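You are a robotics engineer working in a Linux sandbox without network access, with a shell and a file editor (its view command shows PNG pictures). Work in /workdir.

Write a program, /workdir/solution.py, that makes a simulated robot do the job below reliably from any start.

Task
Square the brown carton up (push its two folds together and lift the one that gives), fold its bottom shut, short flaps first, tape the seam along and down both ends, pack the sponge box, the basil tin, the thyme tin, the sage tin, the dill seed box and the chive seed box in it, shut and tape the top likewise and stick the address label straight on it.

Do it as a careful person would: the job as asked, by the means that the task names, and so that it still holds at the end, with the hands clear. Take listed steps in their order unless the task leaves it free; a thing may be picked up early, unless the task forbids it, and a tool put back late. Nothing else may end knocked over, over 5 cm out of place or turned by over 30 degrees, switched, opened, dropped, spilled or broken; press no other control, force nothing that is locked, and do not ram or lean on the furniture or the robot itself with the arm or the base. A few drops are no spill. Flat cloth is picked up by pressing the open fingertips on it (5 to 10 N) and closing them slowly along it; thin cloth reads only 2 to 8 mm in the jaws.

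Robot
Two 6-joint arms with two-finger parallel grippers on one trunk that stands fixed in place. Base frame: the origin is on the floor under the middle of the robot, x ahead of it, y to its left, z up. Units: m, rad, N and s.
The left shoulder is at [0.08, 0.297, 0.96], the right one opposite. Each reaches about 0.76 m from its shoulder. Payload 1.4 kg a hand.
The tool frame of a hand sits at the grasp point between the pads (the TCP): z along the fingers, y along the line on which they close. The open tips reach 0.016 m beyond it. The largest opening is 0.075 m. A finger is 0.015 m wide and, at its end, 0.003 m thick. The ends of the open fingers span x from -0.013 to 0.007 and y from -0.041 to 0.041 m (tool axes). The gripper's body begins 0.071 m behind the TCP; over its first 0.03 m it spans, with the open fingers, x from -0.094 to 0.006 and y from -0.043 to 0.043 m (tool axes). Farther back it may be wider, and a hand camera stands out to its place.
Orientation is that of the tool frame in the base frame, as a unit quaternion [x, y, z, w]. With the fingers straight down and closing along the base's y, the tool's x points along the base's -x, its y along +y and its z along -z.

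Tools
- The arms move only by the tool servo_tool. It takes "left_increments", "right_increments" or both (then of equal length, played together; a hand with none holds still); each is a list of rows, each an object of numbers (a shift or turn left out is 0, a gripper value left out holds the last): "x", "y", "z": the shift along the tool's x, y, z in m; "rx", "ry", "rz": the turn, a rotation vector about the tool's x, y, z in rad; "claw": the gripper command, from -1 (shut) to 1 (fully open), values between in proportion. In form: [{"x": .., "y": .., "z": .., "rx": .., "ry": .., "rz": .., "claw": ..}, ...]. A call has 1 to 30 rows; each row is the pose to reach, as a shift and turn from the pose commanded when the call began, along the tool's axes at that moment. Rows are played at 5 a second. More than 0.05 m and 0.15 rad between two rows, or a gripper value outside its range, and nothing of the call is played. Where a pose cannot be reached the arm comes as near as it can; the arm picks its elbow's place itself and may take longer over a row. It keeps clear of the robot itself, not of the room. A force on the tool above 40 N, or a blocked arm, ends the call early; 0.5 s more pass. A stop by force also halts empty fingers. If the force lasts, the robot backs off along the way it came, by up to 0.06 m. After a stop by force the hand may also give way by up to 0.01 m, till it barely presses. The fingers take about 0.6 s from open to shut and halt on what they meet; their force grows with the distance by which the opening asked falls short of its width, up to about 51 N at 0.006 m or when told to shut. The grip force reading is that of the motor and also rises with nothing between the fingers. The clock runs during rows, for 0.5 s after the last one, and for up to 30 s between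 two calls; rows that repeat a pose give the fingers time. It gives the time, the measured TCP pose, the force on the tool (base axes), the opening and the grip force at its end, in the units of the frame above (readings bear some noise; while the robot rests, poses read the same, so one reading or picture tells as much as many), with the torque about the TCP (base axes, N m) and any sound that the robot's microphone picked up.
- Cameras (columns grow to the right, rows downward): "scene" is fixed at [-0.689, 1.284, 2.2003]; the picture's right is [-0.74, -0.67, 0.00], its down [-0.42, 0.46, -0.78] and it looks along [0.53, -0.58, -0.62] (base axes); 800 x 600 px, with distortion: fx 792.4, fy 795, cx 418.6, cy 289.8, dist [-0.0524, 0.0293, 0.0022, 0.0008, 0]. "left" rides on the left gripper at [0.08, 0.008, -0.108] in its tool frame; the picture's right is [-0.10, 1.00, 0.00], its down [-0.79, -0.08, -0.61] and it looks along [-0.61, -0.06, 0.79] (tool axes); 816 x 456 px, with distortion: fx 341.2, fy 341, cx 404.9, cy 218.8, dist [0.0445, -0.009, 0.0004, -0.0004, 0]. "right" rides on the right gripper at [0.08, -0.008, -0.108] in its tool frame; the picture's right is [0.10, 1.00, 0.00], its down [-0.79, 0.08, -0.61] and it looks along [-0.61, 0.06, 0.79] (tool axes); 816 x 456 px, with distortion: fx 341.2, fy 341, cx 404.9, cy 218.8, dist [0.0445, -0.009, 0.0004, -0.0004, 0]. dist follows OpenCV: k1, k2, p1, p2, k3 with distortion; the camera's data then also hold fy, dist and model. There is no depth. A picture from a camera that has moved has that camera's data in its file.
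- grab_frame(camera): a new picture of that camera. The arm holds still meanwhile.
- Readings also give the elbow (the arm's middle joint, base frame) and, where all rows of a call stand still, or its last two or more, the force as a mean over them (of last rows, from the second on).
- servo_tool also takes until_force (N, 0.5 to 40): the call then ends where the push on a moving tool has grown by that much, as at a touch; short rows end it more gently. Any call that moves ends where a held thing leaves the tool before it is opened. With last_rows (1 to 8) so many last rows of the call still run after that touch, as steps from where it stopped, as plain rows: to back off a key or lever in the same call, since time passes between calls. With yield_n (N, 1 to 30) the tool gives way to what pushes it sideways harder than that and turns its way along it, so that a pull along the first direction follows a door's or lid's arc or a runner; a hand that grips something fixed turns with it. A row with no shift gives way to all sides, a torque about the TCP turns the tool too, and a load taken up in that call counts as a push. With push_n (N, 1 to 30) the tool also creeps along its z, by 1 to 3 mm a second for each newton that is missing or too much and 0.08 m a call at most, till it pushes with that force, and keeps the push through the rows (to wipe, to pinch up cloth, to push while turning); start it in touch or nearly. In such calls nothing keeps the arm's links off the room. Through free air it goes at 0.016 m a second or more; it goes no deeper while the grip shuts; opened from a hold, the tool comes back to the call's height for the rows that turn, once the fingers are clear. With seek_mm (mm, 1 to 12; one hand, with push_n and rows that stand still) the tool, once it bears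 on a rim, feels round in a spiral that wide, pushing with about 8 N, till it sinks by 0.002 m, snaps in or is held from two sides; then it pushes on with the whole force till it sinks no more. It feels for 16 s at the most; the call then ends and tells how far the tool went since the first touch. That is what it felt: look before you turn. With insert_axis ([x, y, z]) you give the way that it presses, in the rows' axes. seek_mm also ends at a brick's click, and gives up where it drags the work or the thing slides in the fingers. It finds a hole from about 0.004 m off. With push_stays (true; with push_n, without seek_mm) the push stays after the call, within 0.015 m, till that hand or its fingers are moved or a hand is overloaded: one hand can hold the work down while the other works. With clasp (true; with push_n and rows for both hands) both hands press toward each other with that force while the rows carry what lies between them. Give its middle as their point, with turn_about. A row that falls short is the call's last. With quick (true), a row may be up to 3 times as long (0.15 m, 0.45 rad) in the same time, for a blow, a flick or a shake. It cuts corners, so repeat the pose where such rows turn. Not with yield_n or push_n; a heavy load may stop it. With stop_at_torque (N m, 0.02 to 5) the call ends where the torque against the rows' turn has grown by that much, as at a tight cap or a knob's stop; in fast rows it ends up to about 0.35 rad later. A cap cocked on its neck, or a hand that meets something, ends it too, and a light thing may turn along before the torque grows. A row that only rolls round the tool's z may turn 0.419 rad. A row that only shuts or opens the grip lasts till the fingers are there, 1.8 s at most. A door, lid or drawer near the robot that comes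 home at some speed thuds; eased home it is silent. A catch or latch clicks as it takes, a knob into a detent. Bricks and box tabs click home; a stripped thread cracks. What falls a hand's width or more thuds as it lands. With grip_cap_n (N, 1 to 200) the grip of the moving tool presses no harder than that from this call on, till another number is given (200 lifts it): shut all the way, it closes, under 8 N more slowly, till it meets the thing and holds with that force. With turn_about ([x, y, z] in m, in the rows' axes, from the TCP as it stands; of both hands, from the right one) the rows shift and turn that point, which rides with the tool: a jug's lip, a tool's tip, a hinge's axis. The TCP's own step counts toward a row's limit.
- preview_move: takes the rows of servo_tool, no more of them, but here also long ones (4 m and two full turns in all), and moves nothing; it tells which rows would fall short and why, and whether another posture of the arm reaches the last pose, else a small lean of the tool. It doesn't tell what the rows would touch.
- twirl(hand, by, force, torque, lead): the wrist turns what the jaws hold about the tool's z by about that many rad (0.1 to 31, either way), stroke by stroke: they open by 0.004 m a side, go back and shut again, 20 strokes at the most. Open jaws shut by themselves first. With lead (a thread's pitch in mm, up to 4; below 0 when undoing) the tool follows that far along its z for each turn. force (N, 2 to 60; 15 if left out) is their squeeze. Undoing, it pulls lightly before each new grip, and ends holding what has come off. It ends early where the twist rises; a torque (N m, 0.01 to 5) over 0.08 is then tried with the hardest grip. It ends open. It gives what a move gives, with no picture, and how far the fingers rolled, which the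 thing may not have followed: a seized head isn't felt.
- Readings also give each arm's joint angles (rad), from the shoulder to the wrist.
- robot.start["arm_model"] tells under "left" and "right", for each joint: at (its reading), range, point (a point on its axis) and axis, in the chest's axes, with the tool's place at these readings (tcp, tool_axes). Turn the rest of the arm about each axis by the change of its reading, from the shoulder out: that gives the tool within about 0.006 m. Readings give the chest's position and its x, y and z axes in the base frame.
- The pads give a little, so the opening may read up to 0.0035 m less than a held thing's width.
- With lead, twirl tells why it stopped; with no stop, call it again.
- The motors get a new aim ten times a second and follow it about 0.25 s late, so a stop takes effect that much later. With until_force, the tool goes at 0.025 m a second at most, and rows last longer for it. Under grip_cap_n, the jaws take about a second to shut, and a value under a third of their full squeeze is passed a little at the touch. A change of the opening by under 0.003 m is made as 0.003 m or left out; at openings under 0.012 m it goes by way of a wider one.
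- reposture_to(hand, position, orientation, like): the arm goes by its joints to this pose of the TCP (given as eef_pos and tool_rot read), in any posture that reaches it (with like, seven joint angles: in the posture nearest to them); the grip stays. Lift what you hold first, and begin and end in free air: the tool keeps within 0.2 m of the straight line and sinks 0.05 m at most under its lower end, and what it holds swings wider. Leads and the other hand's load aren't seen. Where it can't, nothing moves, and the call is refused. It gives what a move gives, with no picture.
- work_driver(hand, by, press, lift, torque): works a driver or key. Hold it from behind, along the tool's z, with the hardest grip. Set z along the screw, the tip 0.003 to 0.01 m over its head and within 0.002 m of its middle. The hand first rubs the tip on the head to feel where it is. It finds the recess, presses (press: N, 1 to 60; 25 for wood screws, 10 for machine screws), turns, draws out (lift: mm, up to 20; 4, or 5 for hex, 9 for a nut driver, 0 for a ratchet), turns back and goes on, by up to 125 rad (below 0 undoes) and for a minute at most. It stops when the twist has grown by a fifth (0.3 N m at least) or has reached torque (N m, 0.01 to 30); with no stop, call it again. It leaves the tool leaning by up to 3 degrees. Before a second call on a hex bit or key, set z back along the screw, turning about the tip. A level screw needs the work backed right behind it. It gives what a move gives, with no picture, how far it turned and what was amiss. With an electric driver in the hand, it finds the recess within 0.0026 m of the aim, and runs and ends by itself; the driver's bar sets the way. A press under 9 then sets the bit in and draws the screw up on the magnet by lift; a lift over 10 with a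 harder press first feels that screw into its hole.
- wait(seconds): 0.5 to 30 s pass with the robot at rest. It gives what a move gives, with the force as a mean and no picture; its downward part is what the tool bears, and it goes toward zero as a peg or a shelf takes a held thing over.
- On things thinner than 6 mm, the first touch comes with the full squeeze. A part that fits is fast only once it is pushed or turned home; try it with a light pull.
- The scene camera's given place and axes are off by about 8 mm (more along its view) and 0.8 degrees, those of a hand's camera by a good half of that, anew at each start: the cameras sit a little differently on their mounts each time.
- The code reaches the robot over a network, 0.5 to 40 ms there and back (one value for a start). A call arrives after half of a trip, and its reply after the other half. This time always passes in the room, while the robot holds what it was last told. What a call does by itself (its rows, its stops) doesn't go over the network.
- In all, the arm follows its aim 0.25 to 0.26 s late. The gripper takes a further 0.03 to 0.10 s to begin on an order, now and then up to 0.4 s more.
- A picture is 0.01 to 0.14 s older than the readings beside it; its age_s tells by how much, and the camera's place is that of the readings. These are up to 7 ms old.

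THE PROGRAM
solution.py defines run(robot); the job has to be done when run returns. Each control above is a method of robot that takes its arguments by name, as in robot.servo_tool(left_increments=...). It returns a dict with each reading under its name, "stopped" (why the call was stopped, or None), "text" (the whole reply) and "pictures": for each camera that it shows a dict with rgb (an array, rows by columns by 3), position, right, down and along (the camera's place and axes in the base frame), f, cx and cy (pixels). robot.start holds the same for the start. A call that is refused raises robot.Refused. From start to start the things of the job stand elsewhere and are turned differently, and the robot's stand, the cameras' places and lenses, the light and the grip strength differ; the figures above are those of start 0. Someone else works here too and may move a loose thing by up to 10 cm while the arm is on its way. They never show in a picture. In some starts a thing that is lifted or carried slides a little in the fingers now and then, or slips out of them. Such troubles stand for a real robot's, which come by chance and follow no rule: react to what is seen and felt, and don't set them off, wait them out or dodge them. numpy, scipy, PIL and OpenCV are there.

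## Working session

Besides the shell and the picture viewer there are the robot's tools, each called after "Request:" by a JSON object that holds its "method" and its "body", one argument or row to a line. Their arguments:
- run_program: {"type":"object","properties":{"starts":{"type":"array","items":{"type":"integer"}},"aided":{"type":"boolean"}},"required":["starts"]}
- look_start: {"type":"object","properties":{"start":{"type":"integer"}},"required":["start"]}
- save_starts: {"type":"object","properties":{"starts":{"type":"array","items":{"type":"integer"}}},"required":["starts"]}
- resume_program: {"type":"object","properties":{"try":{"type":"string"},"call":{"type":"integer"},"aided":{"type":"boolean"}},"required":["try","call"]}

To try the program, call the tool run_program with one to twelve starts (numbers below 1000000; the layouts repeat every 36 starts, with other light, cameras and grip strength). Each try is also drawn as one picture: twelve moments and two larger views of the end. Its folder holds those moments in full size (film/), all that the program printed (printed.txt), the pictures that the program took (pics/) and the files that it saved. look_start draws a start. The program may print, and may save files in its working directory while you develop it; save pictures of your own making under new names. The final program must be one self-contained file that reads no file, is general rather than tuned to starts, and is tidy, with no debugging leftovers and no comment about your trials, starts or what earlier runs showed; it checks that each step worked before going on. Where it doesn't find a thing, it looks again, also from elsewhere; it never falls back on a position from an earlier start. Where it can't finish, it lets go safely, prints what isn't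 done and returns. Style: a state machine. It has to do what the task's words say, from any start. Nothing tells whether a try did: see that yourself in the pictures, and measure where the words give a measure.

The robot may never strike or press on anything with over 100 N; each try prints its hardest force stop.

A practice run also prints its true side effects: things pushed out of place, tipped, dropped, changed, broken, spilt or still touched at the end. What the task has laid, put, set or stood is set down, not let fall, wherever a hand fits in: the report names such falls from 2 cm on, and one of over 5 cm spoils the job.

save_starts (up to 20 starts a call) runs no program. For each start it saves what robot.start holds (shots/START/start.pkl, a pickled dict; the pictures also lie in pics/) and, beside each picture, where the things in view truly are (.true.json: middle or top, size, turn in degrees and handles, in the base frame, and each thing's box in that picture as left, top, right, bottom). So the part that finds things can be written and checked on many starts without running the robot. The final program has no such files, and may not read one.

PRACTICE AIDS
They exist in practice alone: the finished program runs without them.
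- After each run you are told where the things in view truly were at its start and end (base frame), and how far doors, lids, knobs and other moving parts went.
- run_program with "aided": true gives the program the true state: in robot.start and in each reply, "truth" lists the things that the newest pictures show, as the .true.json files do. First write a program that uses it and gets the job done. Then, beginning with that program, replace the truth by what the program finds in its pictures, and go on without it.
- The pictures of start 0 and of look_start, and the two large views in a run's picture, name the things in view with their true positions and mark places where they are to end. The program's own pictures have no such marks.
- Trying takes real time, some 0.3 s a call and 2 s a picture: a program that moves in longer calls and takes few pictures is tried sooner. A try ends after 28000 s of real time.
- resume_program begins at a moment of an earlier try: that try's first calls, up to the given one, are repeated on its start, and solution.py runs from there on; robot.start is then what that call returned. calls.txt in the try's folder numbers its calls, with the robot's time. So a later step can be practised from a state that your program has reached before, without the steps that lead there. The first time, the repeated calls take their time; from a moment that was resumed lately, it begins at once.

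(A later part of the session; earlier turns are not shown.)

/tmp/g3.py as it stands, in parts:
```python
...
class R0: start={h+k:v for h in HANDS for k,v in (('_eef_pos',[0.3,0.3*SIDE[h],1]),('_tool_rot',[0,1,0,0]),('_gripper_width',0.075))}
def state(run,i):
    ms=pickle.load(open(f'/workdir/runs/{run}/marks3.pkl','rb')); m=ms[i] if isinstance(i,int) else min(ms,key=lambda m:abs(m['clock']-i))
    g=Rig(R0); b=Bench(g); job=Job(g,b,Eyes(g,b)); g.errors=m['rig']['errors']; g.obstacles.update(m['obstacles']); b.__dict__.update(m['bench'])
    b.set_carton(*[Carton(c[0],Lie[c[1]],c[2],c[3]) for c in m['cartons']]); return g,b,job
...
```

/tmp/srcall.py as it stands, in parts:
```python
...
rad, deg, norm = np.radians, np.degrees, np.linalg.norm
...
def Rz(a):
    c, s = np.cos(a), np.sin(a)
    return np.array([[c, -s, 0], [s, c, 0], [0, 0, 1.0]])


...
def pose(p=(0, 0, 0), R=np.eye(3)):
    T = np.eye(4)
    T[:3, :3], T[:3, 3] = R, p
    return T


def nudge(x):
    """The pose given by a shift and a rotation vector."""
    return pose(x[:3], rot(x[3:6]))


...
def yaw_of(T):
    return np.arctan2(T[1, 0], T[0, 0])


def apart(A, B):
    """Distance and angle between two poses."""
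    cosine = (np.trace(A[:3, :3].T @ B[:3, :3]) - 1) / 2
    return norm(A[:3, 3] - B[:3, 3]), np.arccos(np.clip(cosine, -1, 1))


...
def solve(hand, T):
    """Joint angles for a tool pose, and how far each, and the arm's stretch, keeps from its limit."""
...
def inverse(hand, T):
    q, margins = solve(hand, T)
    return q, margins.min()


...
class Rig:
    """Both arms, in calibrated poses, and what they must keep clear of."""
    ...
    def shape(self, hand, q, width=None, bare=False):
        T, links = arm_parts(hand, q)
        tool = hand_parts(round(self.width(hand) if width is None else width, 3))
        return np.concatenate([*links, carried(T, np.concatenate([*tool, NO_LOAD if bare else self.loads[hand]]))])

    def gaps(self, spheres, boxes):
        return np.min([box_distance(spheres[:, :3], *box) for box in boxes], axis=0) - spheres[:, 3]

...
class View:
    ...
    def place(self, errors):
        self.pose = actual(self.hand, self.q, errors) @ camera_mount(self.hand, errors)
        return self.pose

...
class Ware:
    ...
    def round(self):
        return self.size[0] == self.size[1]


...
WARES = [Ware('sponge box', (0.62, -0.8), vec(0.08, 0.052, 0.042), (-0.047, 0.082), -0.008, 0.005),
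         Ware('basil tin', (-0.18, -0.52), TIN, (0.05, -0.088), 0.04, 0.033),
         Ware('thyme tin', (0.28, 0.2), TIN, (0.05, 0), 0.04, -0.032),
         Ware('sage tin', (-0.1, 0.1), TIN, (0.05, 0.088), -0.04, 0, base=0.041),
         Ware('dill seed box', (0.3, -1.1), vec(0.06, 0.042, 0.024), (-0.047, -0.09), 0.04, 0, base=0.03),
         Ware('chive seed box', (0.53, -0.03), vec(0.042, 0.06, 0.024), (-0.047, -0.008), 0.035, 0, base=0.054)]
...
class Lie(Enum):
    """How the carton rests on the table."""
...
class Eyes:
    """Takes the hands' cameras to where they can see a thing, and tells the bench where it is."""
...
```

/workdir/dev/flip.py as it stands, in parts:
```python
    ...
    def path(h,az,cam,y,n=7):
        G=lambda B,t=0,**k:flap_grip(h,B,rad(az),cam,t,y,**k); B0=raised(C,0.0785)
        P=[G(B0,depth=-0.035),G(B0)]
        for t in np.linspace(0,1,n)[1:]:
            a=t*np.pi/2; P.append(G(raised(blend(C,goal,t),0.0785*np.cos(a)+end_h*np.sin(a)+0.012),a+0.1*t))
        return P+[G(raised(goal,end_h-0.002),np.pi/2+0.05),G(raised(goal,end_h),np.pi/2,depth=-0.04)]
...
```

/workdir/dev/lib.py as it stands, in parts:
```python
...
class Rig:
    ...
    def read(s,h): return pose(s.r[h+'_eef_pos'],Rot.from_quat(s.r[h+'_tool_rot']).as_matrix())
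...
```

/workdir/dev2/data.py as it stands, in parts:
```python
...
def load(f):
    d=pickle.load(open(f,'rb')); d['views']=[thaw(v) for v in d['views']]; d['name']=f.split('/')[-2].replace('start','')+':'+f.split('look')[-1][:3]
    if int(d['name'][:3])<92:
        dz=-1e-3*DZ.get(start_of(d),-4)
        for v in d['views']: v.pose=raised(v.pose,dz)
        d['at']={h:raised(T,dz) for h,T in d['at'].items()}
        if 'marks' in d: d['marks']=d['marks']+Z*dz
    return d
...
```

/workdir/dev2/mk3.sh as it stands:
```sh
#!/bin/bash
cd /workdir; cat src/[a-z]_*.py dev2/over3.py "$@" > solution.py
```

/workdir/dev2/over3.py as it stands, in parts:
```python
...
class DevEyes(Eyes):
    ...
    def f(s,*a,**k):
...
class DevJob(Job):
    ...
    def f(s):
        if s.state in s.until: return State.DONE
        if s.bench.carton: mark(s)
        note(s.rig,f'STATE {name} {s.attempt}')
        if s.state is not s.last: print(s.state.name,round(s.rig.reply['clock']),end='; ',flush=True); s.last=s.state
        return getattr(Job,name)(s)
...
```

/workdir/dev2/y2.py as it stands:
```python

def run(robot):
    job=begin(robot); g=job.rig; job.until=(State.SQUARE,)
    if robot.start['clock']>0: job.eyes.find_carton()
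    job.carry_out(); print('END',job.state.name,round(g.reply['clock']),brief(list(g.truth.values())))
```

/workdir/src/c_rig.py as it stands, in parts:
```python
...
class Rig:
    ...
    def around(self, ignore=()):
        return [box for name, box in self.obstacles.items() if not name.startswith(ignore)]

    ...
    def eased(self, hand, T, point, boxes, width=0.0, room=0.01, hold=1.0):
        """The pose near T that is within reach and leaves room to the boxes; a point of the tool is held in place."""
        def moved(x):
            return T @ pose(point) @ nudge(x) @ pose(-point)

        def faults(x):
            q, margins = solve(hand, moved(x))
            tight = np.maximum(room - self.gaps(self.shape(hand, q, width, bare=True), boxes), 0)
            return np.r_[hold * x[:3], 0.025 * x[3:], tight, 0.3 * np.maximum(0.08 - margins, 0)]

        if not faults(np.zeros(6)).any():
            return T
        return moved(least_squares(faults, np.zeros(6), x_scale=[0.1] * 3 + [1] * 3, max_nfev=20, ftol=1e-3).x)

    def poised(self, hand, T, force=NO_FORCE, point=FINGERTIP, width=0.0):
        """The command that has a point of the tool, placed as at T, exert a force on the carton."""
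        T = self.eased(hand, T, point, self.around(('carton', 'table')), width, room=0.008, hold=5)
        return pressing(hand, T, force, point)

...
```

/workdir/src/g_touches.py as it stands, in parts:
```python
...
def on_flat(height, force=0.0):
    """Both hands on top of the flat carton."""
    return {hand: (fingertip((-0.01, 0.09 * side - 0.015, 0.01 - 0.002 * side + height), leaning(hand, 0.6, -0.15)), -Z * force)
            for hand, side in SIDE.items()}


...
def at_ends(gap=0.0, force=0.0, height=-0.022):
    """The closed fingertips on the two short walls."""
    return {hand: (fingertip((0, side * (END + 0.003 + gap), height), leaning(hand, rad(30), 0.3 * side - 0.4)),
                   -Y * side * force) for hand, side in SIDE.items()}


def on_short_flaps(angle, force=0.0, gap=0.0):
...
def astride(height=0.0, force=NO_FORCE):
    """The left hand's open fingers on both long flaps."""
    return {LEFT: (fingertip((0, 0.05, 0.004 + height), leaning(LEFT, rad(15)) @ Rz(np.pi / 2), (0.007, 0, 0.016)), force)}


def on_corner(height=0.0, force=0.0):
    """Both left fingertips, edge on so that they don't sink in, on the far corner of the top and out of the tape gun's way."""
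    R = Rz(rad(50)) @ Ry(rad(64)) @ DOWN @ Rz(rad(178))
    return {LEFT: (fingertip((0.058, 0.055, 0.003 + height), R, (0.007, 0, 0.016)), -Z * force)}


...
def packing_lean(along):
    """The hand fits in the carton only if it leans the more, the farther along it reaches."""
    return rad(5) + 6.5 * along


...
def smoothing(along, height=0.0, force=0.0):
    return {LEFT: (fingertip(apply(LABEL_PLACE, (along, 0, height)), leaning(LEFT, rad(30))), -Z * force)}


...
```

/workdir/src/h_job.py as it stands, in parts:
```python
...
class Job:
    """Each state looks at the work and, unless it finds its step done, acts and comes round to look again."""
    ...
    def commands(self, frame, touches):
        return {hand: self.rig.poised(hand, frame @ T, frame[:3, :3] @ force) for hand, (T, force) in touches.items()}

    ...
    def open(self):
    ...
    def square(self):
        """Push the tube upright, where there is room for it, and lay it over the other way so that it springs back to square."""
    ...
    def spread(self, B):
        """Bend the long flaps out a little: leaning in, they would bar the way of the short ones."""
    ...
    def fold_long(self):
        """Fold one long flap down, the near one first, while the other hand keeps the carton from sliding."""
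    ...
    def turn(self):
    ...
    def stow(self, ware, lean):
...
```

```bash
cd /workdir && sed -n 308,437p src/h_job.py
```

```text
        self.work(C, over(122, 0, 12), over(131, 0, 10), over(139, 0, 8), speed=0.04, dwell=10)
        self.work(C, *(over(angle, gap=0.003) for angle in (130, 118, 105, 90)), over(88, gap=0.02, height=0.04), speed=0.05)

    def stand(self):
        rig, carton = self.rig, self.bench.carton
        if carton.lie is Lie.BOTTOM_UP:
            return State.FOLD_SHORT
        lying = carton.place @ pose(-Y * 0.076 * np.cos(carton.opening))
        goal = self.site(replace(carton, lie=Lie.BOTTOM_UP), FOLDING_YAWS, FOLDING)

        def worth(way):
            reach, tip, pinch, turn = flipping(*way, lying, goal)
            return self.room(way[0], reach + tip + turn, ('carton',)) - 0.01 * way[1]

        hand, slant = max(itertools.product(HANDS, rad((30, 45, 60))), key=worth)
        reach, tip, pinch, turn = flipping(hand, slant, lying, goal)
        rig.travel(OTHER[hand], REST[OTHER[hand]])
        rig.travel(hand, reach[0], 0.04)
        self.eyes.confirm_carton([hand])
        self.attempting(place=goal, lie=Lie.BOTTOM_UP)
        try:
            rig.follow(hand, reach[1], *tip, speed=0.05)
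            rig.follow(hand, pinch, speed=0.03, opening={hand: 0}, dwell=3, grip_cap_n=200)
            rig.follow(hand, *turn, speed=0.08, dwell=1)
            rig.follow(hand, raised(turn[-1], -0.028), speed=0.03, dwell=1)
        finally:
            rig.grip(hand, 0.04)
            rig.follow(hand, rig.aim[hand] @ pose(-Z * 0.05))
        self.eyes.find_carton()
        return State.STAND

    # ---- folding

    def spread(self, B):
        """Bend the long flaps out a little: leaning in, they would bar the way of the short ones."""
        self.reach(B, spreading(-0.018, 0.04))
        self.work(B, spreading(-0.018), speed=0.05)
        self.work(B, spreading(0), spreading(min(0.009 + 0.002 * self.spreads, 0.015), force=3.5), speed=0.02, dwell=10)
        self.work(B, spreading(-0.015), spreading(-0.015, 0.04), speed=0.04)
        self.spreads += 1
        self.eyes.find_carton()

    def fold_short(self):
        flaps = self.bench.carton.flaps
        if flaps[1::2].min() > rad(78):
            return State.FOLD_LONG
        B = self.settle(FOLDING_YAWS, FOLDING)
        if flaps[::2].max() > rad(3) or self.bench.carton.lie is Lie.UPRIGHT or self.attempt:
            self.spread(B)
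            B = self.settle(FOLDING_YAWS, FOLDING)
        self.reach(B, on_short_flaps(0, gap=0.025))
        self.work(B, *(on_short_flaps(a, 4) for a in rad(np.linspace(0, 160, 17))), speed=0.06)
        self.rig.wait(8)
        self.work(B, *(on_short_flaps(a) for a in rad(np.linspace(160, 60, 11))), on_short_flaps(rad(60), gap=0.03), speed=0.06)
        self.expect(flaps=rad((0, 86, 0, 86)))
        self.eyes.find_carton()
        return State.FOLD_SHORT

    def fold_long(self):
        """Fold one long flap down, the near one first, while the other hand keeps the carton from sliding."""
        flaps = self.bench.carton.flaps.copy()
        far, near = flaps[::2] > rad(40)
        if far and near:
            return State.TAPE
        B = self.settle(FOLDING_YAWS, FOLDING)
        hand, other = HANDS if near else HANDS[::-1]
        stop = -0.015 if far or near else 0.035

        def folding(angle, pressed=True):
            radius = 0.061 - angle / 9000
            push = 4.4 * min(1, angle / 12) * vec(np.cos(rad(angle)), 0, -np.sin(rad(angle)) - 0.3) * pressed
            return {hand: on_long_flap(hand, rad(angle), radius, -8 * Z if angle == 90 and pressed else push),
                    other: on_long_flap(other, rad(1.6 * push[0]) * (stop > 0), stop, push * X, gap=0.002 * (angle == 90))}

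        clear = on_long_flap(other, 0, max(stop, 0.01), gap=0.022)
        self.reach(B, {other: clear, hand: on_long_flap(hand, 0, 0.061, gap=0.022)})
        self.work(B, {other: on_long_flap(other, 0, stop, gap=0.015)})
        self.work(B, *map(folding, (0, 6, 12, 20, 30, 45, 60, 75, 88, 90)), speed=0.03)
        self.rig.wait(7)
        self.work(B, *({hand: folding(angle, False)[hand]} for angle in (80, 65, 50, 35, 20)),
                  {other: clear, hand: on_long_flap(hand, rad(15), 0.075, gap=0.02)}, {other: (raised(clear[0], 0.06), NO_FORCE)}, speed=0.06)
        flaps[0 if near else 2] = SPRUNG[0]
        self.expect(flaps=flaps)
        self.eyes.find_carton()
        return State.FOLD_LONG

    # ---- taping

    def take_gun(self, hold):
        rig = self.rig
        G = self.come_over(RIGHT, self.bench.gun, hold, 0.05, self.eyes.find_gun, (0.07, 0.045))
        rig.follow(RIGHT, raised(G @ hold, 0.04), G @ hold, speed=0.05, dwell=1)
        rig.grip(RIGHT, 0)
        if abs(rig.width(RIGHT) - HANDLE_WIDTH) > 0.005:
            rig.grip(RIGHT, 0.05)
            raise Trouble('the hand missed the tape gun')
        self.hold, rig.loads[RIGHT] = hold, carried(inv(hold), GUN_SHAPE)
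        self.bench.set_gun(None)
        return G

    def put_gun(self, G):
        """Lower the gun till it stands, which is sooner if it has slid in the fingers."""
        with contextlib.suppress(Trouble):
            self.rig.follow(RIGHT, bearing(raised(G, 0.003), self.hold), G @ self.hold, speed=0.025, dwell=1, until_force=18)
        self.release_gun(G)

    def release_gun(self, G):
        self.hold, self.rig.loads[RIGHT] = None, NO_LOAD
        self.bench.set_gun(G)
        self.rig.grip(RIGHT, 0.05)
        self.rig.follow(RIGHT, raised(self.rig.aim[RIGHT], 0.07))
        self.eyes.find_gun()

    def park_gun(self):
        self.rig.travel(RIGHT, bearing(raised(self.parking, 0.05), self.hold), speed=0.15)
        self.put_gun(self.parking)

    def move_gun(self, goal):
        """Carry the gun low over its board to another place on it."""
        way = [raised(blend(self.bench.gun, goal, t), height) for t in (0, 0.5, 1) for height in (0, 0.04)]
        holds = CARRYING_HOLDS + SPARE_HOLDS
        rooms = vec(*(self.room(RIGHT, [G @ hold for G in way], ('gun', 'board')) for hold in holds))
        rooms[len(CARRYING_HOLDS):] -= 0.016
        start = self.take_gun(holds[rooms.argmax()])
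        self.rig.follow(RIGHT, *(bearing(raised(blend(start, goal, t), 0.03), self.hold) for t in np.linspace(0, 1, 5)), speed=0.07)
        self.put_gun(goal)

    def tape(self):
        rig, bench = self.rig, self.bench
        if bench.carton.shut and not self.tape_lacking:
```

```bash
cd /workdir && cat > dev2/rec.py <<'E'
"""record every eased() call of dry runs from the marks of dev runs"""
import os; os.environ['OMP_NUM_THREADS']=os.environ['OPENBLAS_NUM_THREADS']='1'
exec(open('/tmp/g3.py').read().split("if __name__")[0])
import traceback
REC=[]; CUR=[None]
def eased(s,hand,T,point,boxes,width=0.0,room=0.01,hold=1.0):
    who=[f.name for f in traceback.extract_stack() if f.name not in ('eased','poised','commands','work','reach','<dictcomp>','<genexpr>','<listcomp>','fitted')][-1]
    q,m=solve(hand,T)
    if m.min()<0.08 or s.gaps(s.shape(hand,q,width,bare=True),boxes).min()<room: REC.append((CUR[0],who,hand,T,point,boxes,width,room,hold))
    return T
Rig.eased=eased
def play(s,rows,*a,**k): s.aim.update(rows[-1])
Rig.play=play; Rig.travel=lambda s,h,T,*a,**k: s.aim.update({h:T}); Rig.wait=lambda s,t:None; Rig.at=lambda s,h:s.aim[h]
Eyes.find_carton=lambda s:s.bench.carton; Eyes.confirm_carton=lambda s,h:None; Eyes.find_wares=lambda s,w:None; Eyes.sees_bare_end=lambda s:False
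site=Job.site; Job.site=lambda s,c,*a,**k: site(s,c,*a,**k) if c.lie is Lie.TUBE else c.place
Job.feel_table=lambda s,C,hands: Counter()
for run in sys.argv[2:]:
    ms=pickle.load(open(f'/workdir/runs/{run}/marks3.pkl','rb')); done=set()
    for i,m in enumerate(ms):
        g,b,job=state(run,i); tag=m['tag']; CUR[0]=(run,tag,round(m['clock'])); job.packed=WARES[:m['packed']]; c=b.carton
        try:
            if c.lie in (Lie.BOTTOM_UP,Lie.UPRIGHT): job.commands(c.crease,at_ends(0.025,height=0.005)); job.commands(c.crease,at_ends(force=3))
            if tag=='OPEN': job.open()
            elif tag=='SQUARE': job.square()
            elif tag=='FOLD_LONG' and (tag,c.lie) not in done: job.spread(c.crease); job.commands(c.crease,on_short_flaps(0,gap=0.025)); [job.commands(c.crease,on_short_flaps(a,4)) for a in rad(np.linspace(0,160,9))]; job.fold_long()
            elif tag=='FOLD_LONG': job.fold_long()
            elif tag=='CHECK_TAPE' and (tag,c.lie) not in done: [job.commands(c.crease,t) for t in (astride(0.09),astride(0.01),astride(),on_corner(0.025),on_corner())]
            elif tag=='TURN': job.turn()
            elif tag=='PACK' and 0<m['packed']<6 and (tag,m['packed']) not in done:
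                w=WARES[m['packed']]; job.in_hand=(w,None); job.stow(w,packing_lean(w.along)); done.add((tag,m['packed']))
            elif tag=='LABEL': [job.commands(c.crease,t) for t in (smoothing(0.13,0.06),smoothing(0.048,0.008),smoothing(-0.05,0.008),smoothing(-0.05,0.05))]
        except Trouble as e: pass
        done.add((tag,c.lie))
pickle.dump(REC,open(sys.argv[1],'wb')); print(len(REC),Counter(r[1] for r in REC))
E
(time python3 dev2/rec.py /tmp/rec1.pkl 123_start25 123_start30 119_start{112,49,56,57,92} 107_start{14,15,17} 108_start{16,18,19}) > /tmp/r1.txt 2>&1 &
(time python3 dev2/rec.py /tmp/rec2.pkl 116_start{36,38,44,46,76} 115_start{41,42,45,75} 112_start{11,12,37,7}) > /tmp/r2.txt 2>&1; wait; cat /tmp/r1.txt /tmp/r2.txt
```

```text
Traceback (most recent call last):
  File "/workdir/dev2/rec.py", line 20, in <module>
    g,b,job=state(run,i); tag=m['tag']; CUR[0]=(run,tag,round(m['clock'])); job.packed=WARES[:m['packed']]; c=b.carton
            ~~~~~^^^^^^^
  File "<string>", line 7, in state
  File "<string>", line 304, in __init__
  File "/workdir/dev2/rec.py", line 13, in <lambda>
    Rig.play=play; Rig.travel=lambda s,h,T,*a,**k: s.aim.update({h:T}); Rig.wait=lambda s,t:None; Rig.at=lambda s,h:s.aim[h]
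                                                                                                                    ^^^^^
AttributeError: 'Rig' object has no attribute 'aim'

real	0m0.304s
user	0m0.267s
sys	0m0.028s
Traceback (most recent call last):
  File "/workdir/dev2/rec.py", line 20, in <module>
    g,b,job=state(run,i); tag=m['tag']; CUR[0]=(run,tag,round(m['clock'])); job.packed=WARES[:m['packed']]; c=b.carton
            ~~~~~^^^^^^^
  File "<string>", line 7, in state
  File "<string>", line 304, in __init__
  File "/workdir/dev2/rec.py", line 13, in <lambda>
    Rig.play=play; Rig.travel=lambda s,h,T,*a,**k: s.aim.update({h:T}); Rig.wait=lambda s,t:None; Rig.at=lambda s,h:s.aim[h]
                                                                                                                    ^^^^^
AttributeError: 'Rig' object has no attribute 'aim'

real	0m0.315s
user	0m0.281s
sys	0m0.028s
```

```bash
cd /workdir && sed -i "s/Rig.at=lambda s,h:s.aim\[h\]/Rig.at=lambda s,h:getattr(s,'aim',REST)[h]/" dev2/rec.py
(time python3 dev2/rec.py /tmp/rec1.pkl 123_start25 123_start30 119_start{112,49,56,57,92} 107_start{14,15,17} 108_start{16,18,19}) > /tmp/r1.txt 2>&1 &
(time python3 dev2/rec.py /tmp/rec2.pkl 116_start{36,38,44,46,76} 115_start{41,42,45,75} 112_start{11,12,37,7}) > /tmp/r2.txt 2>&1; wait; tail -n 8 /tmp/r1.txt /tmp/r2.txt
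```

```text
==> /tmp/r1.txt <==
337 Counter({'stow': 173, 'fold_long': 81, '<module>': 38, 'drag': 28, 'swing': 9, 'lay_over': 6, 'square': 2})

real	0m12.410s
user	0m12.185s
sys	0m0.056s

==> /tmp/r2.txt <==
388 Counter({'stow': 230, 'fold_long': 90, '<module>': 52, 'lay_over': 4, 'break_open': 4, 'swing': 4, 'drag': 3, 'square': 1})

real	0m12.378s
user	0m12.019s
sys	0m0.068s
```

```bash
cd /workdir && cat > dev2/cmp.py <<'E'
import os; os.environ['OMP_NUM_THREADS']=os.environ['OPENBLAS_NUM_THREADS']='1'
exec(open('/tmp/g3.py').read().split("if __name__")[0])
import time
g=Rig(R0); TB=[g.obstacles['table']]
REC=[r for f in sys.argv[1:] for r in pickle.load(open(f,'rb'))]
def solve_with(r,**o):
    _,who,hand,T,point,boxes,width,room,hold=r
    moved=lambda x:T@pose(point)@nudge(x)@pose(-point)
    def faults(x):
        q,margins=solve(hand,moved(x)); tight=np.maximum(room-g.gaps(g.shape(hand,q,width,bare=True),boxes),0)
        return np.r_[hold*x[:3],0.025*x[3:],tight,0.3*np.maximum(0.08-margins,0)]
    s=least_squares(faults,np.zeros(6),**o); P=moved(s.x); sp=g.shape(hand,inverse(hand,P)[0],width,bare=True)
    return dict(x=s.x,cost=np.sqrt(2*s.cost),turn=deg(norm(s.x[3:])),table=g.gaps(sp,TB).min(),gap=g.gaps(sp,boxes).min(),m=inverse(hand,P)[1],n=s.nfev)
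V={'old':dict(x_scale=[0.1]*3+[1]*3,max_nfev=20,ftol=1e-3),'small':dict(x_scale=[0.005]*3+[0.05]*3,max_nfev=40,ftol=1e-3)}
out={k:[] for k in V}
for k,o in V.items():
    t=time.time(); out[k]=[solve_with(r,**o) for r in REC]; print(k,round(time.time()-t))
pickle.dump((REC,out),open('/tmp/cmp.pkl','wb'))
for who in sorted({r[1] for r in REC}):
    I=[i for i,r in enumerate(REC) if r[1]==who]
    for k in V: o=[out[k][i] for i in I]; print(who,k,len(I),'turn max %.0f'%max(x['turn'] for x in o),'n>25deg',sum(x['turn']>25 for x in o),'table min %.0f'%(1e3*min(x['table'] for x in o)),'gap min %.0f'%(1e3*min(x['gap'] for x in o)),'m min %.2f'%min(x['m'] for x in o),'cost mean %.4f'%np.mean([x['cost'] for x in o]))
for i,r in enumerate(REC):
    a,b=out['old'][i],out['small'][i]; d=deg(norm(a['x'][3:]-b['x'][3:]))
    if d>5 or norm(a['x'][:3]-b['x'][:3])>0.004: print(r[0],r[1],r[2],'d %.0f %.0fmm'%(d,1e3*norm(a['x'][:3]-b['x'][:3])),*('| turn %.0f cost %.4f table %.0f gap %.0f m %.2f n %d'%(x['turn'],x['cost'],x['table']*1e3,x['gap']*1e3,x['m'],x['n']) for x in (a,b)))
E
python3 dev2/cmp.py /tmp/rec1.pkl /tmp/rec2.pkl | cut -c1-200 | head -70
```

```text
old 14
small 14
<module> old 90 turn max 25 n>25deg 0 table min 71 gap min 7 m min 0.08 cost mean 0.0025
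<module> small 90 turn max 25 n>25deg 0 table min 71 gap min 7 m min 0.08 cost mean 0.0025
break_open old 4 turn max 4 n>25deg 0 table min 2 gap min 7 m min 1.03 cost mean 0.0007
break_open small 4 turn max 4 n>25deg 0 table min 2 gap min 7 m min 1.03 cost mean 0.0007
drag old 31 turn max 76 n>25deg 9 table min -55 gap min -22 m min 0.07 cost mean 0.0178
drag small 31 turn max 20 n>25deg 0 table min 4 gap min 10 m min 0.08 cost mean 0.0044
fold_long old 171 turn max 10 n>25deg 0 table min 133 gap min 48 m min 0.08 cost mean 0.0013
fold_long small 171 turn max 10 n>25deg 0 table min 133 gap min 48 m min 0.08 cost mean 0.0012
lay_over old 10 turn max 13 n>25deg 0 table min 109 gap min 47 m min 0.08 cost mean 0.0025
lay_over small 10 turn max 13 n>25deg 0 table min 109 gap min 47 m min 0.08 cost mean 0.0025
square old 3 turn max 4 n>25deg 0 table min -1 gap min 8 m min 0.27 cost mean 0.0011
square small 3 turn max 4 n>25deg 0 table min -1 gap min 8 m min 0.27 cost mean 0.0011
stow old 403 turn max 9 n>25deg 0 table min 13 gap min -13 m min 0.08 cost mean 0.0033
stow small 403 turn max 9 n>25deg 0 table min 13 gap min -13 m min 0.08 cost mean 0.0033
swing old 13 turn max 10 n>25deg 0 table min 49 gap min 7 m min 0.08 cost mean 0.0013
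swing small 13 turn max 10 n>25deg 0 table min 49 gap min 7 m min 0.08 cost mean 0.0013
('123_start25', 'OPEN', 155) drag left d 61 0mm | turn 68 cost 0.0393 table -53 gap -11 m 0.08 n 8 | turn 18 cost 0.0080 table 10 gap 20 m 0.08 n 12
('123_start25', 'OPEN', 155) drag left d 52 1mm | turn 59 cost 0.0643 table -34 gap -16 m 0.07 n 16 | turn 18 cost 0.0080 table 4 gap 15 m 0.08 n 12
('123_start25', 'OPEN', 235) drag left d 44 3mm | turn 52 cost 0.0813 table -3 gap -22 m 0.08 n 14 | turn 20 cost 0.0086 table 54 gap 46 m 0.08 n 7
('123_start25', 'OPEN', 235) drag left d 60 1mm | turn 68 cost 0.0392 table -53 gap -11 m 0.08 n 14 | turn 19 cost 0.0082 table 10 gap 19 m 0.08 n 13
('123_start25', 'OPEN', 235) drag left d 70 0mm | turn 75 cost 0.0490 table -20 gap -7 m 0.08 n 6 | turn 19 cost 0.0082 table 4 gap 15 m 0.08 n 12
('123_start25', 'OPEN', 282) drag left d 43 3mm | turn 52 cost 0.0815 table -3 gap -21 m 0.08 n 16 | turn 20 cost 0.0087 table 54 gap 46 m 0.08 n 7
('123_start25', 'OPEN', 282) drag left d 71 0mm | turn 76 cost 0.0493 table -20 gap -7 m 0.08 n 7 | turn 19 cost 0.0083 table 10 gap 19 m 0.08 n 13
('123_start25', 'OPEN', 282) drag left d 70 0mm | turn 75 cost 0.0489 table -20 gap -7 m 0.08 n 6 | turn 19 cost 0.0083 table 4 gap 14 m 0.08 n 12
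('123_start30', 'OPEN', 157) drag left d 47 0mm | turn 60 cost 0.0351 table -55 gap -12 m 0.56 n 13 | turn 16 cost 0.0071 table 4 gap 10 m 0.08 n 14
('119_start56', 'FOLD_LONG', 1745) fold_long left d 5 0mm | turn 6 cost 0.0027 table 193 gap 63 m 0.08 n 20 | turn 4 cost 0.0015 table 193 gap 61 m 0.08 n 4
('119_start92', 'FOLD_LONG', 1907) fold_long left d 5 0mm | turn 6 cost 0.0028 table 193 gap 63 m 0.08 n 20 | turn 4 cost 0.0016 table 193 gap 61 m 0.08 n 4
```

```bash
cd /workdir && python3 - <<'E'
import sys; sys.path.insert(0,'dev2')
from ed import *
f='src/c_rig.py'; s=open(f).read()
a="x_scale=[0.1] * 3 + [1] * 3, max_nfev=20, ftol=1e-3).x)"; assert s.count(a)==1
s=s.replace(a,"x_scale=[0.005] * 3 + [0.05] * 3, max_nfev=40, ftol=1e-3).x)")
a='''        """The pose near T that is within reach and leaves room to the boxes; a point of the tool is held in place."""'''; assert s.count(a)==1
s=s.replace(a,'''        """The pose near T that is within reach and leaves room to the boxes; a point of the tool is held in place.

        The search begins with short steps, so that it does not leap to a quite different posture."""''')
open(f,'w').write(s)
E
cat > /tmp/d2.py <<'E'
import os; os.environ['OMP_NUM_THREADS']=os.environ['OPENBLAS_NUM_THREADS']='1'
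exec(open('/tmp/g3.py').read().split("if __name__")[0])
rng=np.random.default_rng(1); worst=[]
for run in ('123_start25','123_start30','119_start56','119_start57','108_start18','108_start19','108_start16','116_start36','116_start38','115_start41'):
    g,b,job=state(run,0); C0=b.carton.place; w=[0,1,1,9]
    for k in range(25):
        C=C0@pose((*rng.uniform(-0.012,0.012,2),0),Rz(rng.uniform(-.06,.06)))
        for h in (0.05,0.006,0):
            for hand,(T,f) in on_flat(h).items():
                P=g.poised(hand,C@T); q,m=inverse(hand,P); sp=g.shape(hand,q,0.0)
                w=[max(w[0],deg(apart(C@T,P)[1])),min(w[1],g.gaps(sp,[g.obstacles['table']]).min()),min(w[2],g.gaps(sp,g.around(('carton','table'))).min()),min(w[3],q[2])]
    print(run,C0[:2,3],round(deg(yaw_of(C0))),'turn %.0f table %.3f things %.3f elbow %.2f'%tuple(w))
E
python3 /tmp/d2.py; bash dev2/mk3.sh dev2/y2.py
```

```text
123_start25 [0.541 0.068] -35 turn 22 table 0.004 things 0.008 elbow 0.63
123_start30 [0.551 0.141] -29 turn 20 table 0.004 things 0.008 elbow 0.63
119_start56 [0.542 0.155] -16 turn 9 table 0.005 things 0.033 elbow 0.63
119_start57 [0.529 0.138] -11 turn 4 table 0.005 things 0.008 elbow 0.63
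108_start18 [ 0.369 -0.01 ] 1 turn 0 table 0.005 things 0.049 elbow 2.04
108_start19 [ 0.44  -0.004] -4 turn 0 table 0.005 things 0.043 elbow 1.58
108_start16 [0.439 0.11 ] 18 turn 0 table 0.005 things 0.024 elbow 0.82
116_start36 [0.465 0.024] -13 turn 0 table 0.005 things 0.012 elbow 1.22
116_start38 [0.403 0.048] -5 turn 0 table 0.005 things 0.028 elbow 1.79
115_start41 [0.514 0.144] -19 turn 7 table 0.005 things 0.038 elbow 0.63
```

Request:
{"method": "run_program", "body": {
  "starts": [25,30],
  "aided": true
}}

```text
start 25: the program ran to its end; ended at 289 s after 137 calls; force stops 0; side effects: none; picture: runs/124_start25/film.png
truly, at the start (base frame, m): brown carton middle [0.546, 0.067, 0.742], turned -126.0 degrees; sponge box middle [0.6, 0.359, 0.77], turned -124.0 degrees; brown carton inside top [0.51, 0.093, 0.818], turned -126.0 degrees; basil tin middle [0.405, 0.382, 0.765], turned -134.0 degrees; thyme tin middle [0.476, 0.33, 0.765], turned -126.0 degrees; sage tin middle [0.547, 0.278, 0.765], turned -119.0 degrees; dill seed box middle [0.461, 0.462, 0.761], turned -129.0 degrees; chive seed box middle [0.527, 0.413, 0.761], turned -127.0 degrees; address label middle [0.502, -0.45, 0.824], turned -82.0 degrees; brown carton right bottom flap middle [0.369, -0.034, 0.744], turned to -0.0 degrees (shut 90.0, open 0.0); brown carton back bottom flap middle [0.386, -0.003, 0.751], turned to 0.0 degrees (shut 90.0, open 0.0); brown carton right wall middle [0.438, -0.084, 0.744], turned to 2.0 degrees (shut 90.0, open 0.0); brown carton back wall middle [0.458, -0.055, 0.751], turned to 178.0 degrees (shut 90.0, open 0.0); goods board middle [0.506, 0.37, 0.744], turned -126.0 degrees; brown carton front bottom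 flap middle [0.474, 0.119, 0.742], turned to 0.0 degrees (shut 90.0, open 0.0); brown carton left bottom flap middle [0.498, 0.145, 0.748], turned to 0.0 degrees (shut 90.0, open 0.0)
truly, at the end (base frame, m): brown carton middle [0.482, 0.082, 0.742], turned -106.0 degrees; sponge box middle [0.6, 0.359, 0.77], turned -124.0 degrees; brown carton inside top [0.439, 0.094, 0.818], turned -106.0 degrees; basil tin middle [0.405, 0.382, 0.765], turned -134.0 degrees; thyme tin middle [0.476, 0.33, 0.765], turned -126.0 degrees; sage tin middle [0.547, 0.278, 0.765], turned -119.0 degrees; dill seed box middle [0.461, 0.462, 0.761], turned -129.0 degrees; chive seed box middle [0.527, 0.413, 0.761], turned -127.0 degrees; address label middle [0.502, -0.45, 0.824], turned -82.0 degrees; brown carton left bottom flap middle [0.411, 0.142, 0.763], turned to 0.0 degrees (shut 90.0, open 0.0); brown carton back bottom flap middle [0.356, -0.033, 0.78], turned to 0.0 degrees (shut 90.0, open 0.0); brown carton right bottom flap middle [0.349, -0.07, 0.759], turned to -0.0 degrees (shut 90.0, open 0.0); brown carton back wall middle [0.441, -0.058, 0.78], turned to 166.8 degrees (shut 90.0, open 0.0); brown carton right wall middle [0.43, -0.094, 0.759], turned to 13.3 degrees (shut 90.0, open 0.0); brown carton front bottom flap middle [0.397, 0.107, 0.742], turned to 0.1 degrees (shut 90.0, open 0.0); brown carton left wall middle [0.493, 0.118, 0.763], turned to 13.3 degrees (shut 90.0, open 0.0)
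truly, parts that move: brown carton right bottom flap turns from 90 (shut) to 0 (open) degrees: -0 at the start, -0 to -0 on the way, -0 at the end; brown carton back bottom flap turns from 90 (shut) to 0 (open) degrees: 0 at the start, 0 to 0 on the way, 0 at the end; brown carton right wall turns from 90 (shut) to 0 (open) degrees: 2 at the start, 2 to 49.2 on the way, 13.3 at the end; brown carton back wall turns from 90 (shut) to 0 (open) degrees: 178 at the start, 130.8 to 178 on the way, 166.8 at the end; brown carton front bottom flap turns from 90 (shut) to 0 (open) degrees: 0 at the start, 0 to 0.1 on the way, 0.1 at the end; brown carton left bottom flap turns from 90 (shut) to 0 (open) degrees: 0 at the start, 0 to 0 on the way, 0 at the end; brown carton left wall turns from 90 (shut) to 0 (open) degrees: 2 at the start, 2 to 49.2 on the way, 13.3 at the end; brown carton back top flap turns from 90 (shut) to 0 (open) degrees: 0 at the start, 0 to 0 on the way, 0 at the end
SURVEY 0; OPEN 155; END DONE 289 bB0 bT0 bW167 fB0 fT0 lB0 lT0 lW13 rB-0 rT-0 rW13 |carton [0.482, 0.082, 0.742] -106 0 |gun [0.489, -0.314, 0.778] 8 0 |label [0.502, -0.45, 0.824] -82 0

start 30: the program ran to its end; ended at 303 s after 138 calls; force stops 0; side effects: none; picture: runs/124_start30/film.png
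truly, at the start (base frame, m): brown carton middle [0.556, 0.141, 0.742], turned -119.0 degrees; sponge box middle [0.46, 0.353, 0.77], turned 92.0 degrees; brown carton inside top [0.517, 0.163, 0.818], turned -119.0 degrees; basil tin middle [0.631, 0.448, 0.765], turned 81.0 degrees; thyme tin middle [0.543, 0.449, 0.765], turned 89.0 degrees; sage tin middle [0.455, 0.45, 0.765], turned 97.0 degrees; dill seed box middle [0.632, 0.351, 0.761], turned 87.0 degrees; chive seed box middle [0.55, 0.352, 0.761], turned 89.0 degrees; address label middle [0.553, -0.376, 0.824], turned -89.0 degrees; brown carton right bottom flap middle [0.391, 0.021, 0.744], turned to -0.0 degrees (shut 90.0, open 0.0); brown carton back bottom flap middle [0.405, 0.054, 0.751], turned to 0.0 degrees (shut 90.0, open 0.0); brown carton right wall middle [0.465, -0.021, 0.744], turned to 2.0 degrees (shut 90.0, open 0.0); brown carton back wall middle [0.482, 0.01, 0.751], turned to 178.0 degrees (shut 90.0, open 0.0); brown carton left bottom flap middle [0.499, 0.213, 0.748], turned to 0.0 degrees (shut 90.0, open 0.0); goods board middle [0.542, 0.399, 0.744], turned 89.0 degrees; brown carton front bottom flap middle [0.478, 0.184, 0.742], turned to 0.0 degrees (shut 90.0, open 0.0)
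truly, at the end (base frame, m): brown carton middle [0.519, 0.15, 0.742], turned -105.0 degrees; sponge box middle [0.46, 0.353, 0.77], turned 92.0 degrees; brown carton inside top [0.476, 0.161, 0.818], turned -105.0 degrees; basil tin middle [0.631, 0.448, 0.765], turned 81.0 degrees; thyme tin middle [0.543, 0.449, 0.765], turned 89.0 degrees; sage tin middle [0.455, 0.45, 0.765], turned 97.0 degrees; dill seed box middle [0.632, 0.351, 0.761], turned 87.0 degrees; chive seed box middle [0.55, 0.352, 0.761], turned 89.0 degrees; address label middle [0.553, -0.376, 0.824], turned -89.0 degrees; brown carton left bottom flap middle [0.447, 0.208, 0.763], turned to 0.0 degrees (shut 90.0, open 0.0); brown carton back bottom flap middle [0.396, 0.032, 0.781], turned to 0.0 degrees (shut 90.0, open 0.0); brown carton right bottom flap middle [0.39, -0.006, 0.76], turned to -0.0 degrees (shut 90.0, open 0.0); brown carton back wall middle [0.482, 0.009, 0.781], turned to 166.3 degrees (shut 90.0, open 0.0); brown carton right wall middle [0.473, -0.027, 0.76], turned to 13.7 degrees (shut 90.0, open 0.0); brown carton front bottom flap middle [0.433, 0.173, 0.742], turned to 0.1 degrees (shut 90.0, open 0.0); brown carton left wall middle [0.529, 0.186, 0.763], turned to 13.7 degrees (shut 90.0, open 0.0)
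truly, parts that move: brown carton right bottom flap turns from 90 (shut) to 0 (open) degrees: -0 at the start, -0 to -0 on the way, -0 at the end; brown carton back bottom flap turns from 90 (shut) to 0 (open) degrees: 0 at the start, 0 to 0 on the way, 0 at the end; brown carton right wall turns from 90 (shut) to 0 (open) degrees: 2 at the start, 2 to 49.4 on the way, 13.7 at the end; brown carton back wall turns from 90 (shut) to 0 (open) degrees: 178 at the start, 130.6 to 178 on the way, 166.3 at the end; brown carton left bottom flap turns from 90 (shut) to 0 (open) degrees: 0 at the start, 0 to 0 on the way, 0 at the end; brown carton front bottom flap turns from 90 (shut) to 0 (open) degrees: 0 at the start, 0 to 0.1 on the way, 0.1 at the end; brown carton left wall turns from 90 (shut) to 0 (open) degrees: 2 at the start, 2 to 49.4 on the way, 13.7 at the end; brown carton back top flap turns from 90 (shut) to 0 (open) degrees: 0 at the start, 0 to 0 on the way, 0 at the end
SURVEY 0; OPEN 157; END DONE 303 bB0 bT0 bW166 fB0 fT0 lB0 lT0 lW14 rB-0 rT-0 rW14 |carton [0.519, 0.15, 0.742] -105 0 |gun [0.557, -0.24, 0.778] 1 0 |label [0.553, -0.376, 0.824] -89 0
```

```bash
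cd /workdir && cat src/[a-z]_*.py > solution.py && cp -r src old/src_ctx22 && cp solution.py old/solution_v3.py && diff old/solution_v2.py solution.py; python3 -c "import ast;ast.parse(open('solution.py').read())"
```

```text
444c444,446
<         """The pose near T that is within reach and leaves room to the boxes; a point of the tool is held in place."""
---
>         """The pose near T that is within reach and leaves room to the boxes; a point of the tool is held in place.
> 
>         The search begins with short steps, so that it does not leap to a quite different posture."""
455c457
<         return moved(least_squares(faults, np.zeros(6), x_scale=[0.1] * 3 + [1] * 3, max_nfev=20, ftol=1e-3).x)
---
>         return moved(least_squares(faults, np.zeros(6), x_scale=[0.005] * 3 + [0.05] * 3, max_nfev=40, ftol=1e-3).x)
```

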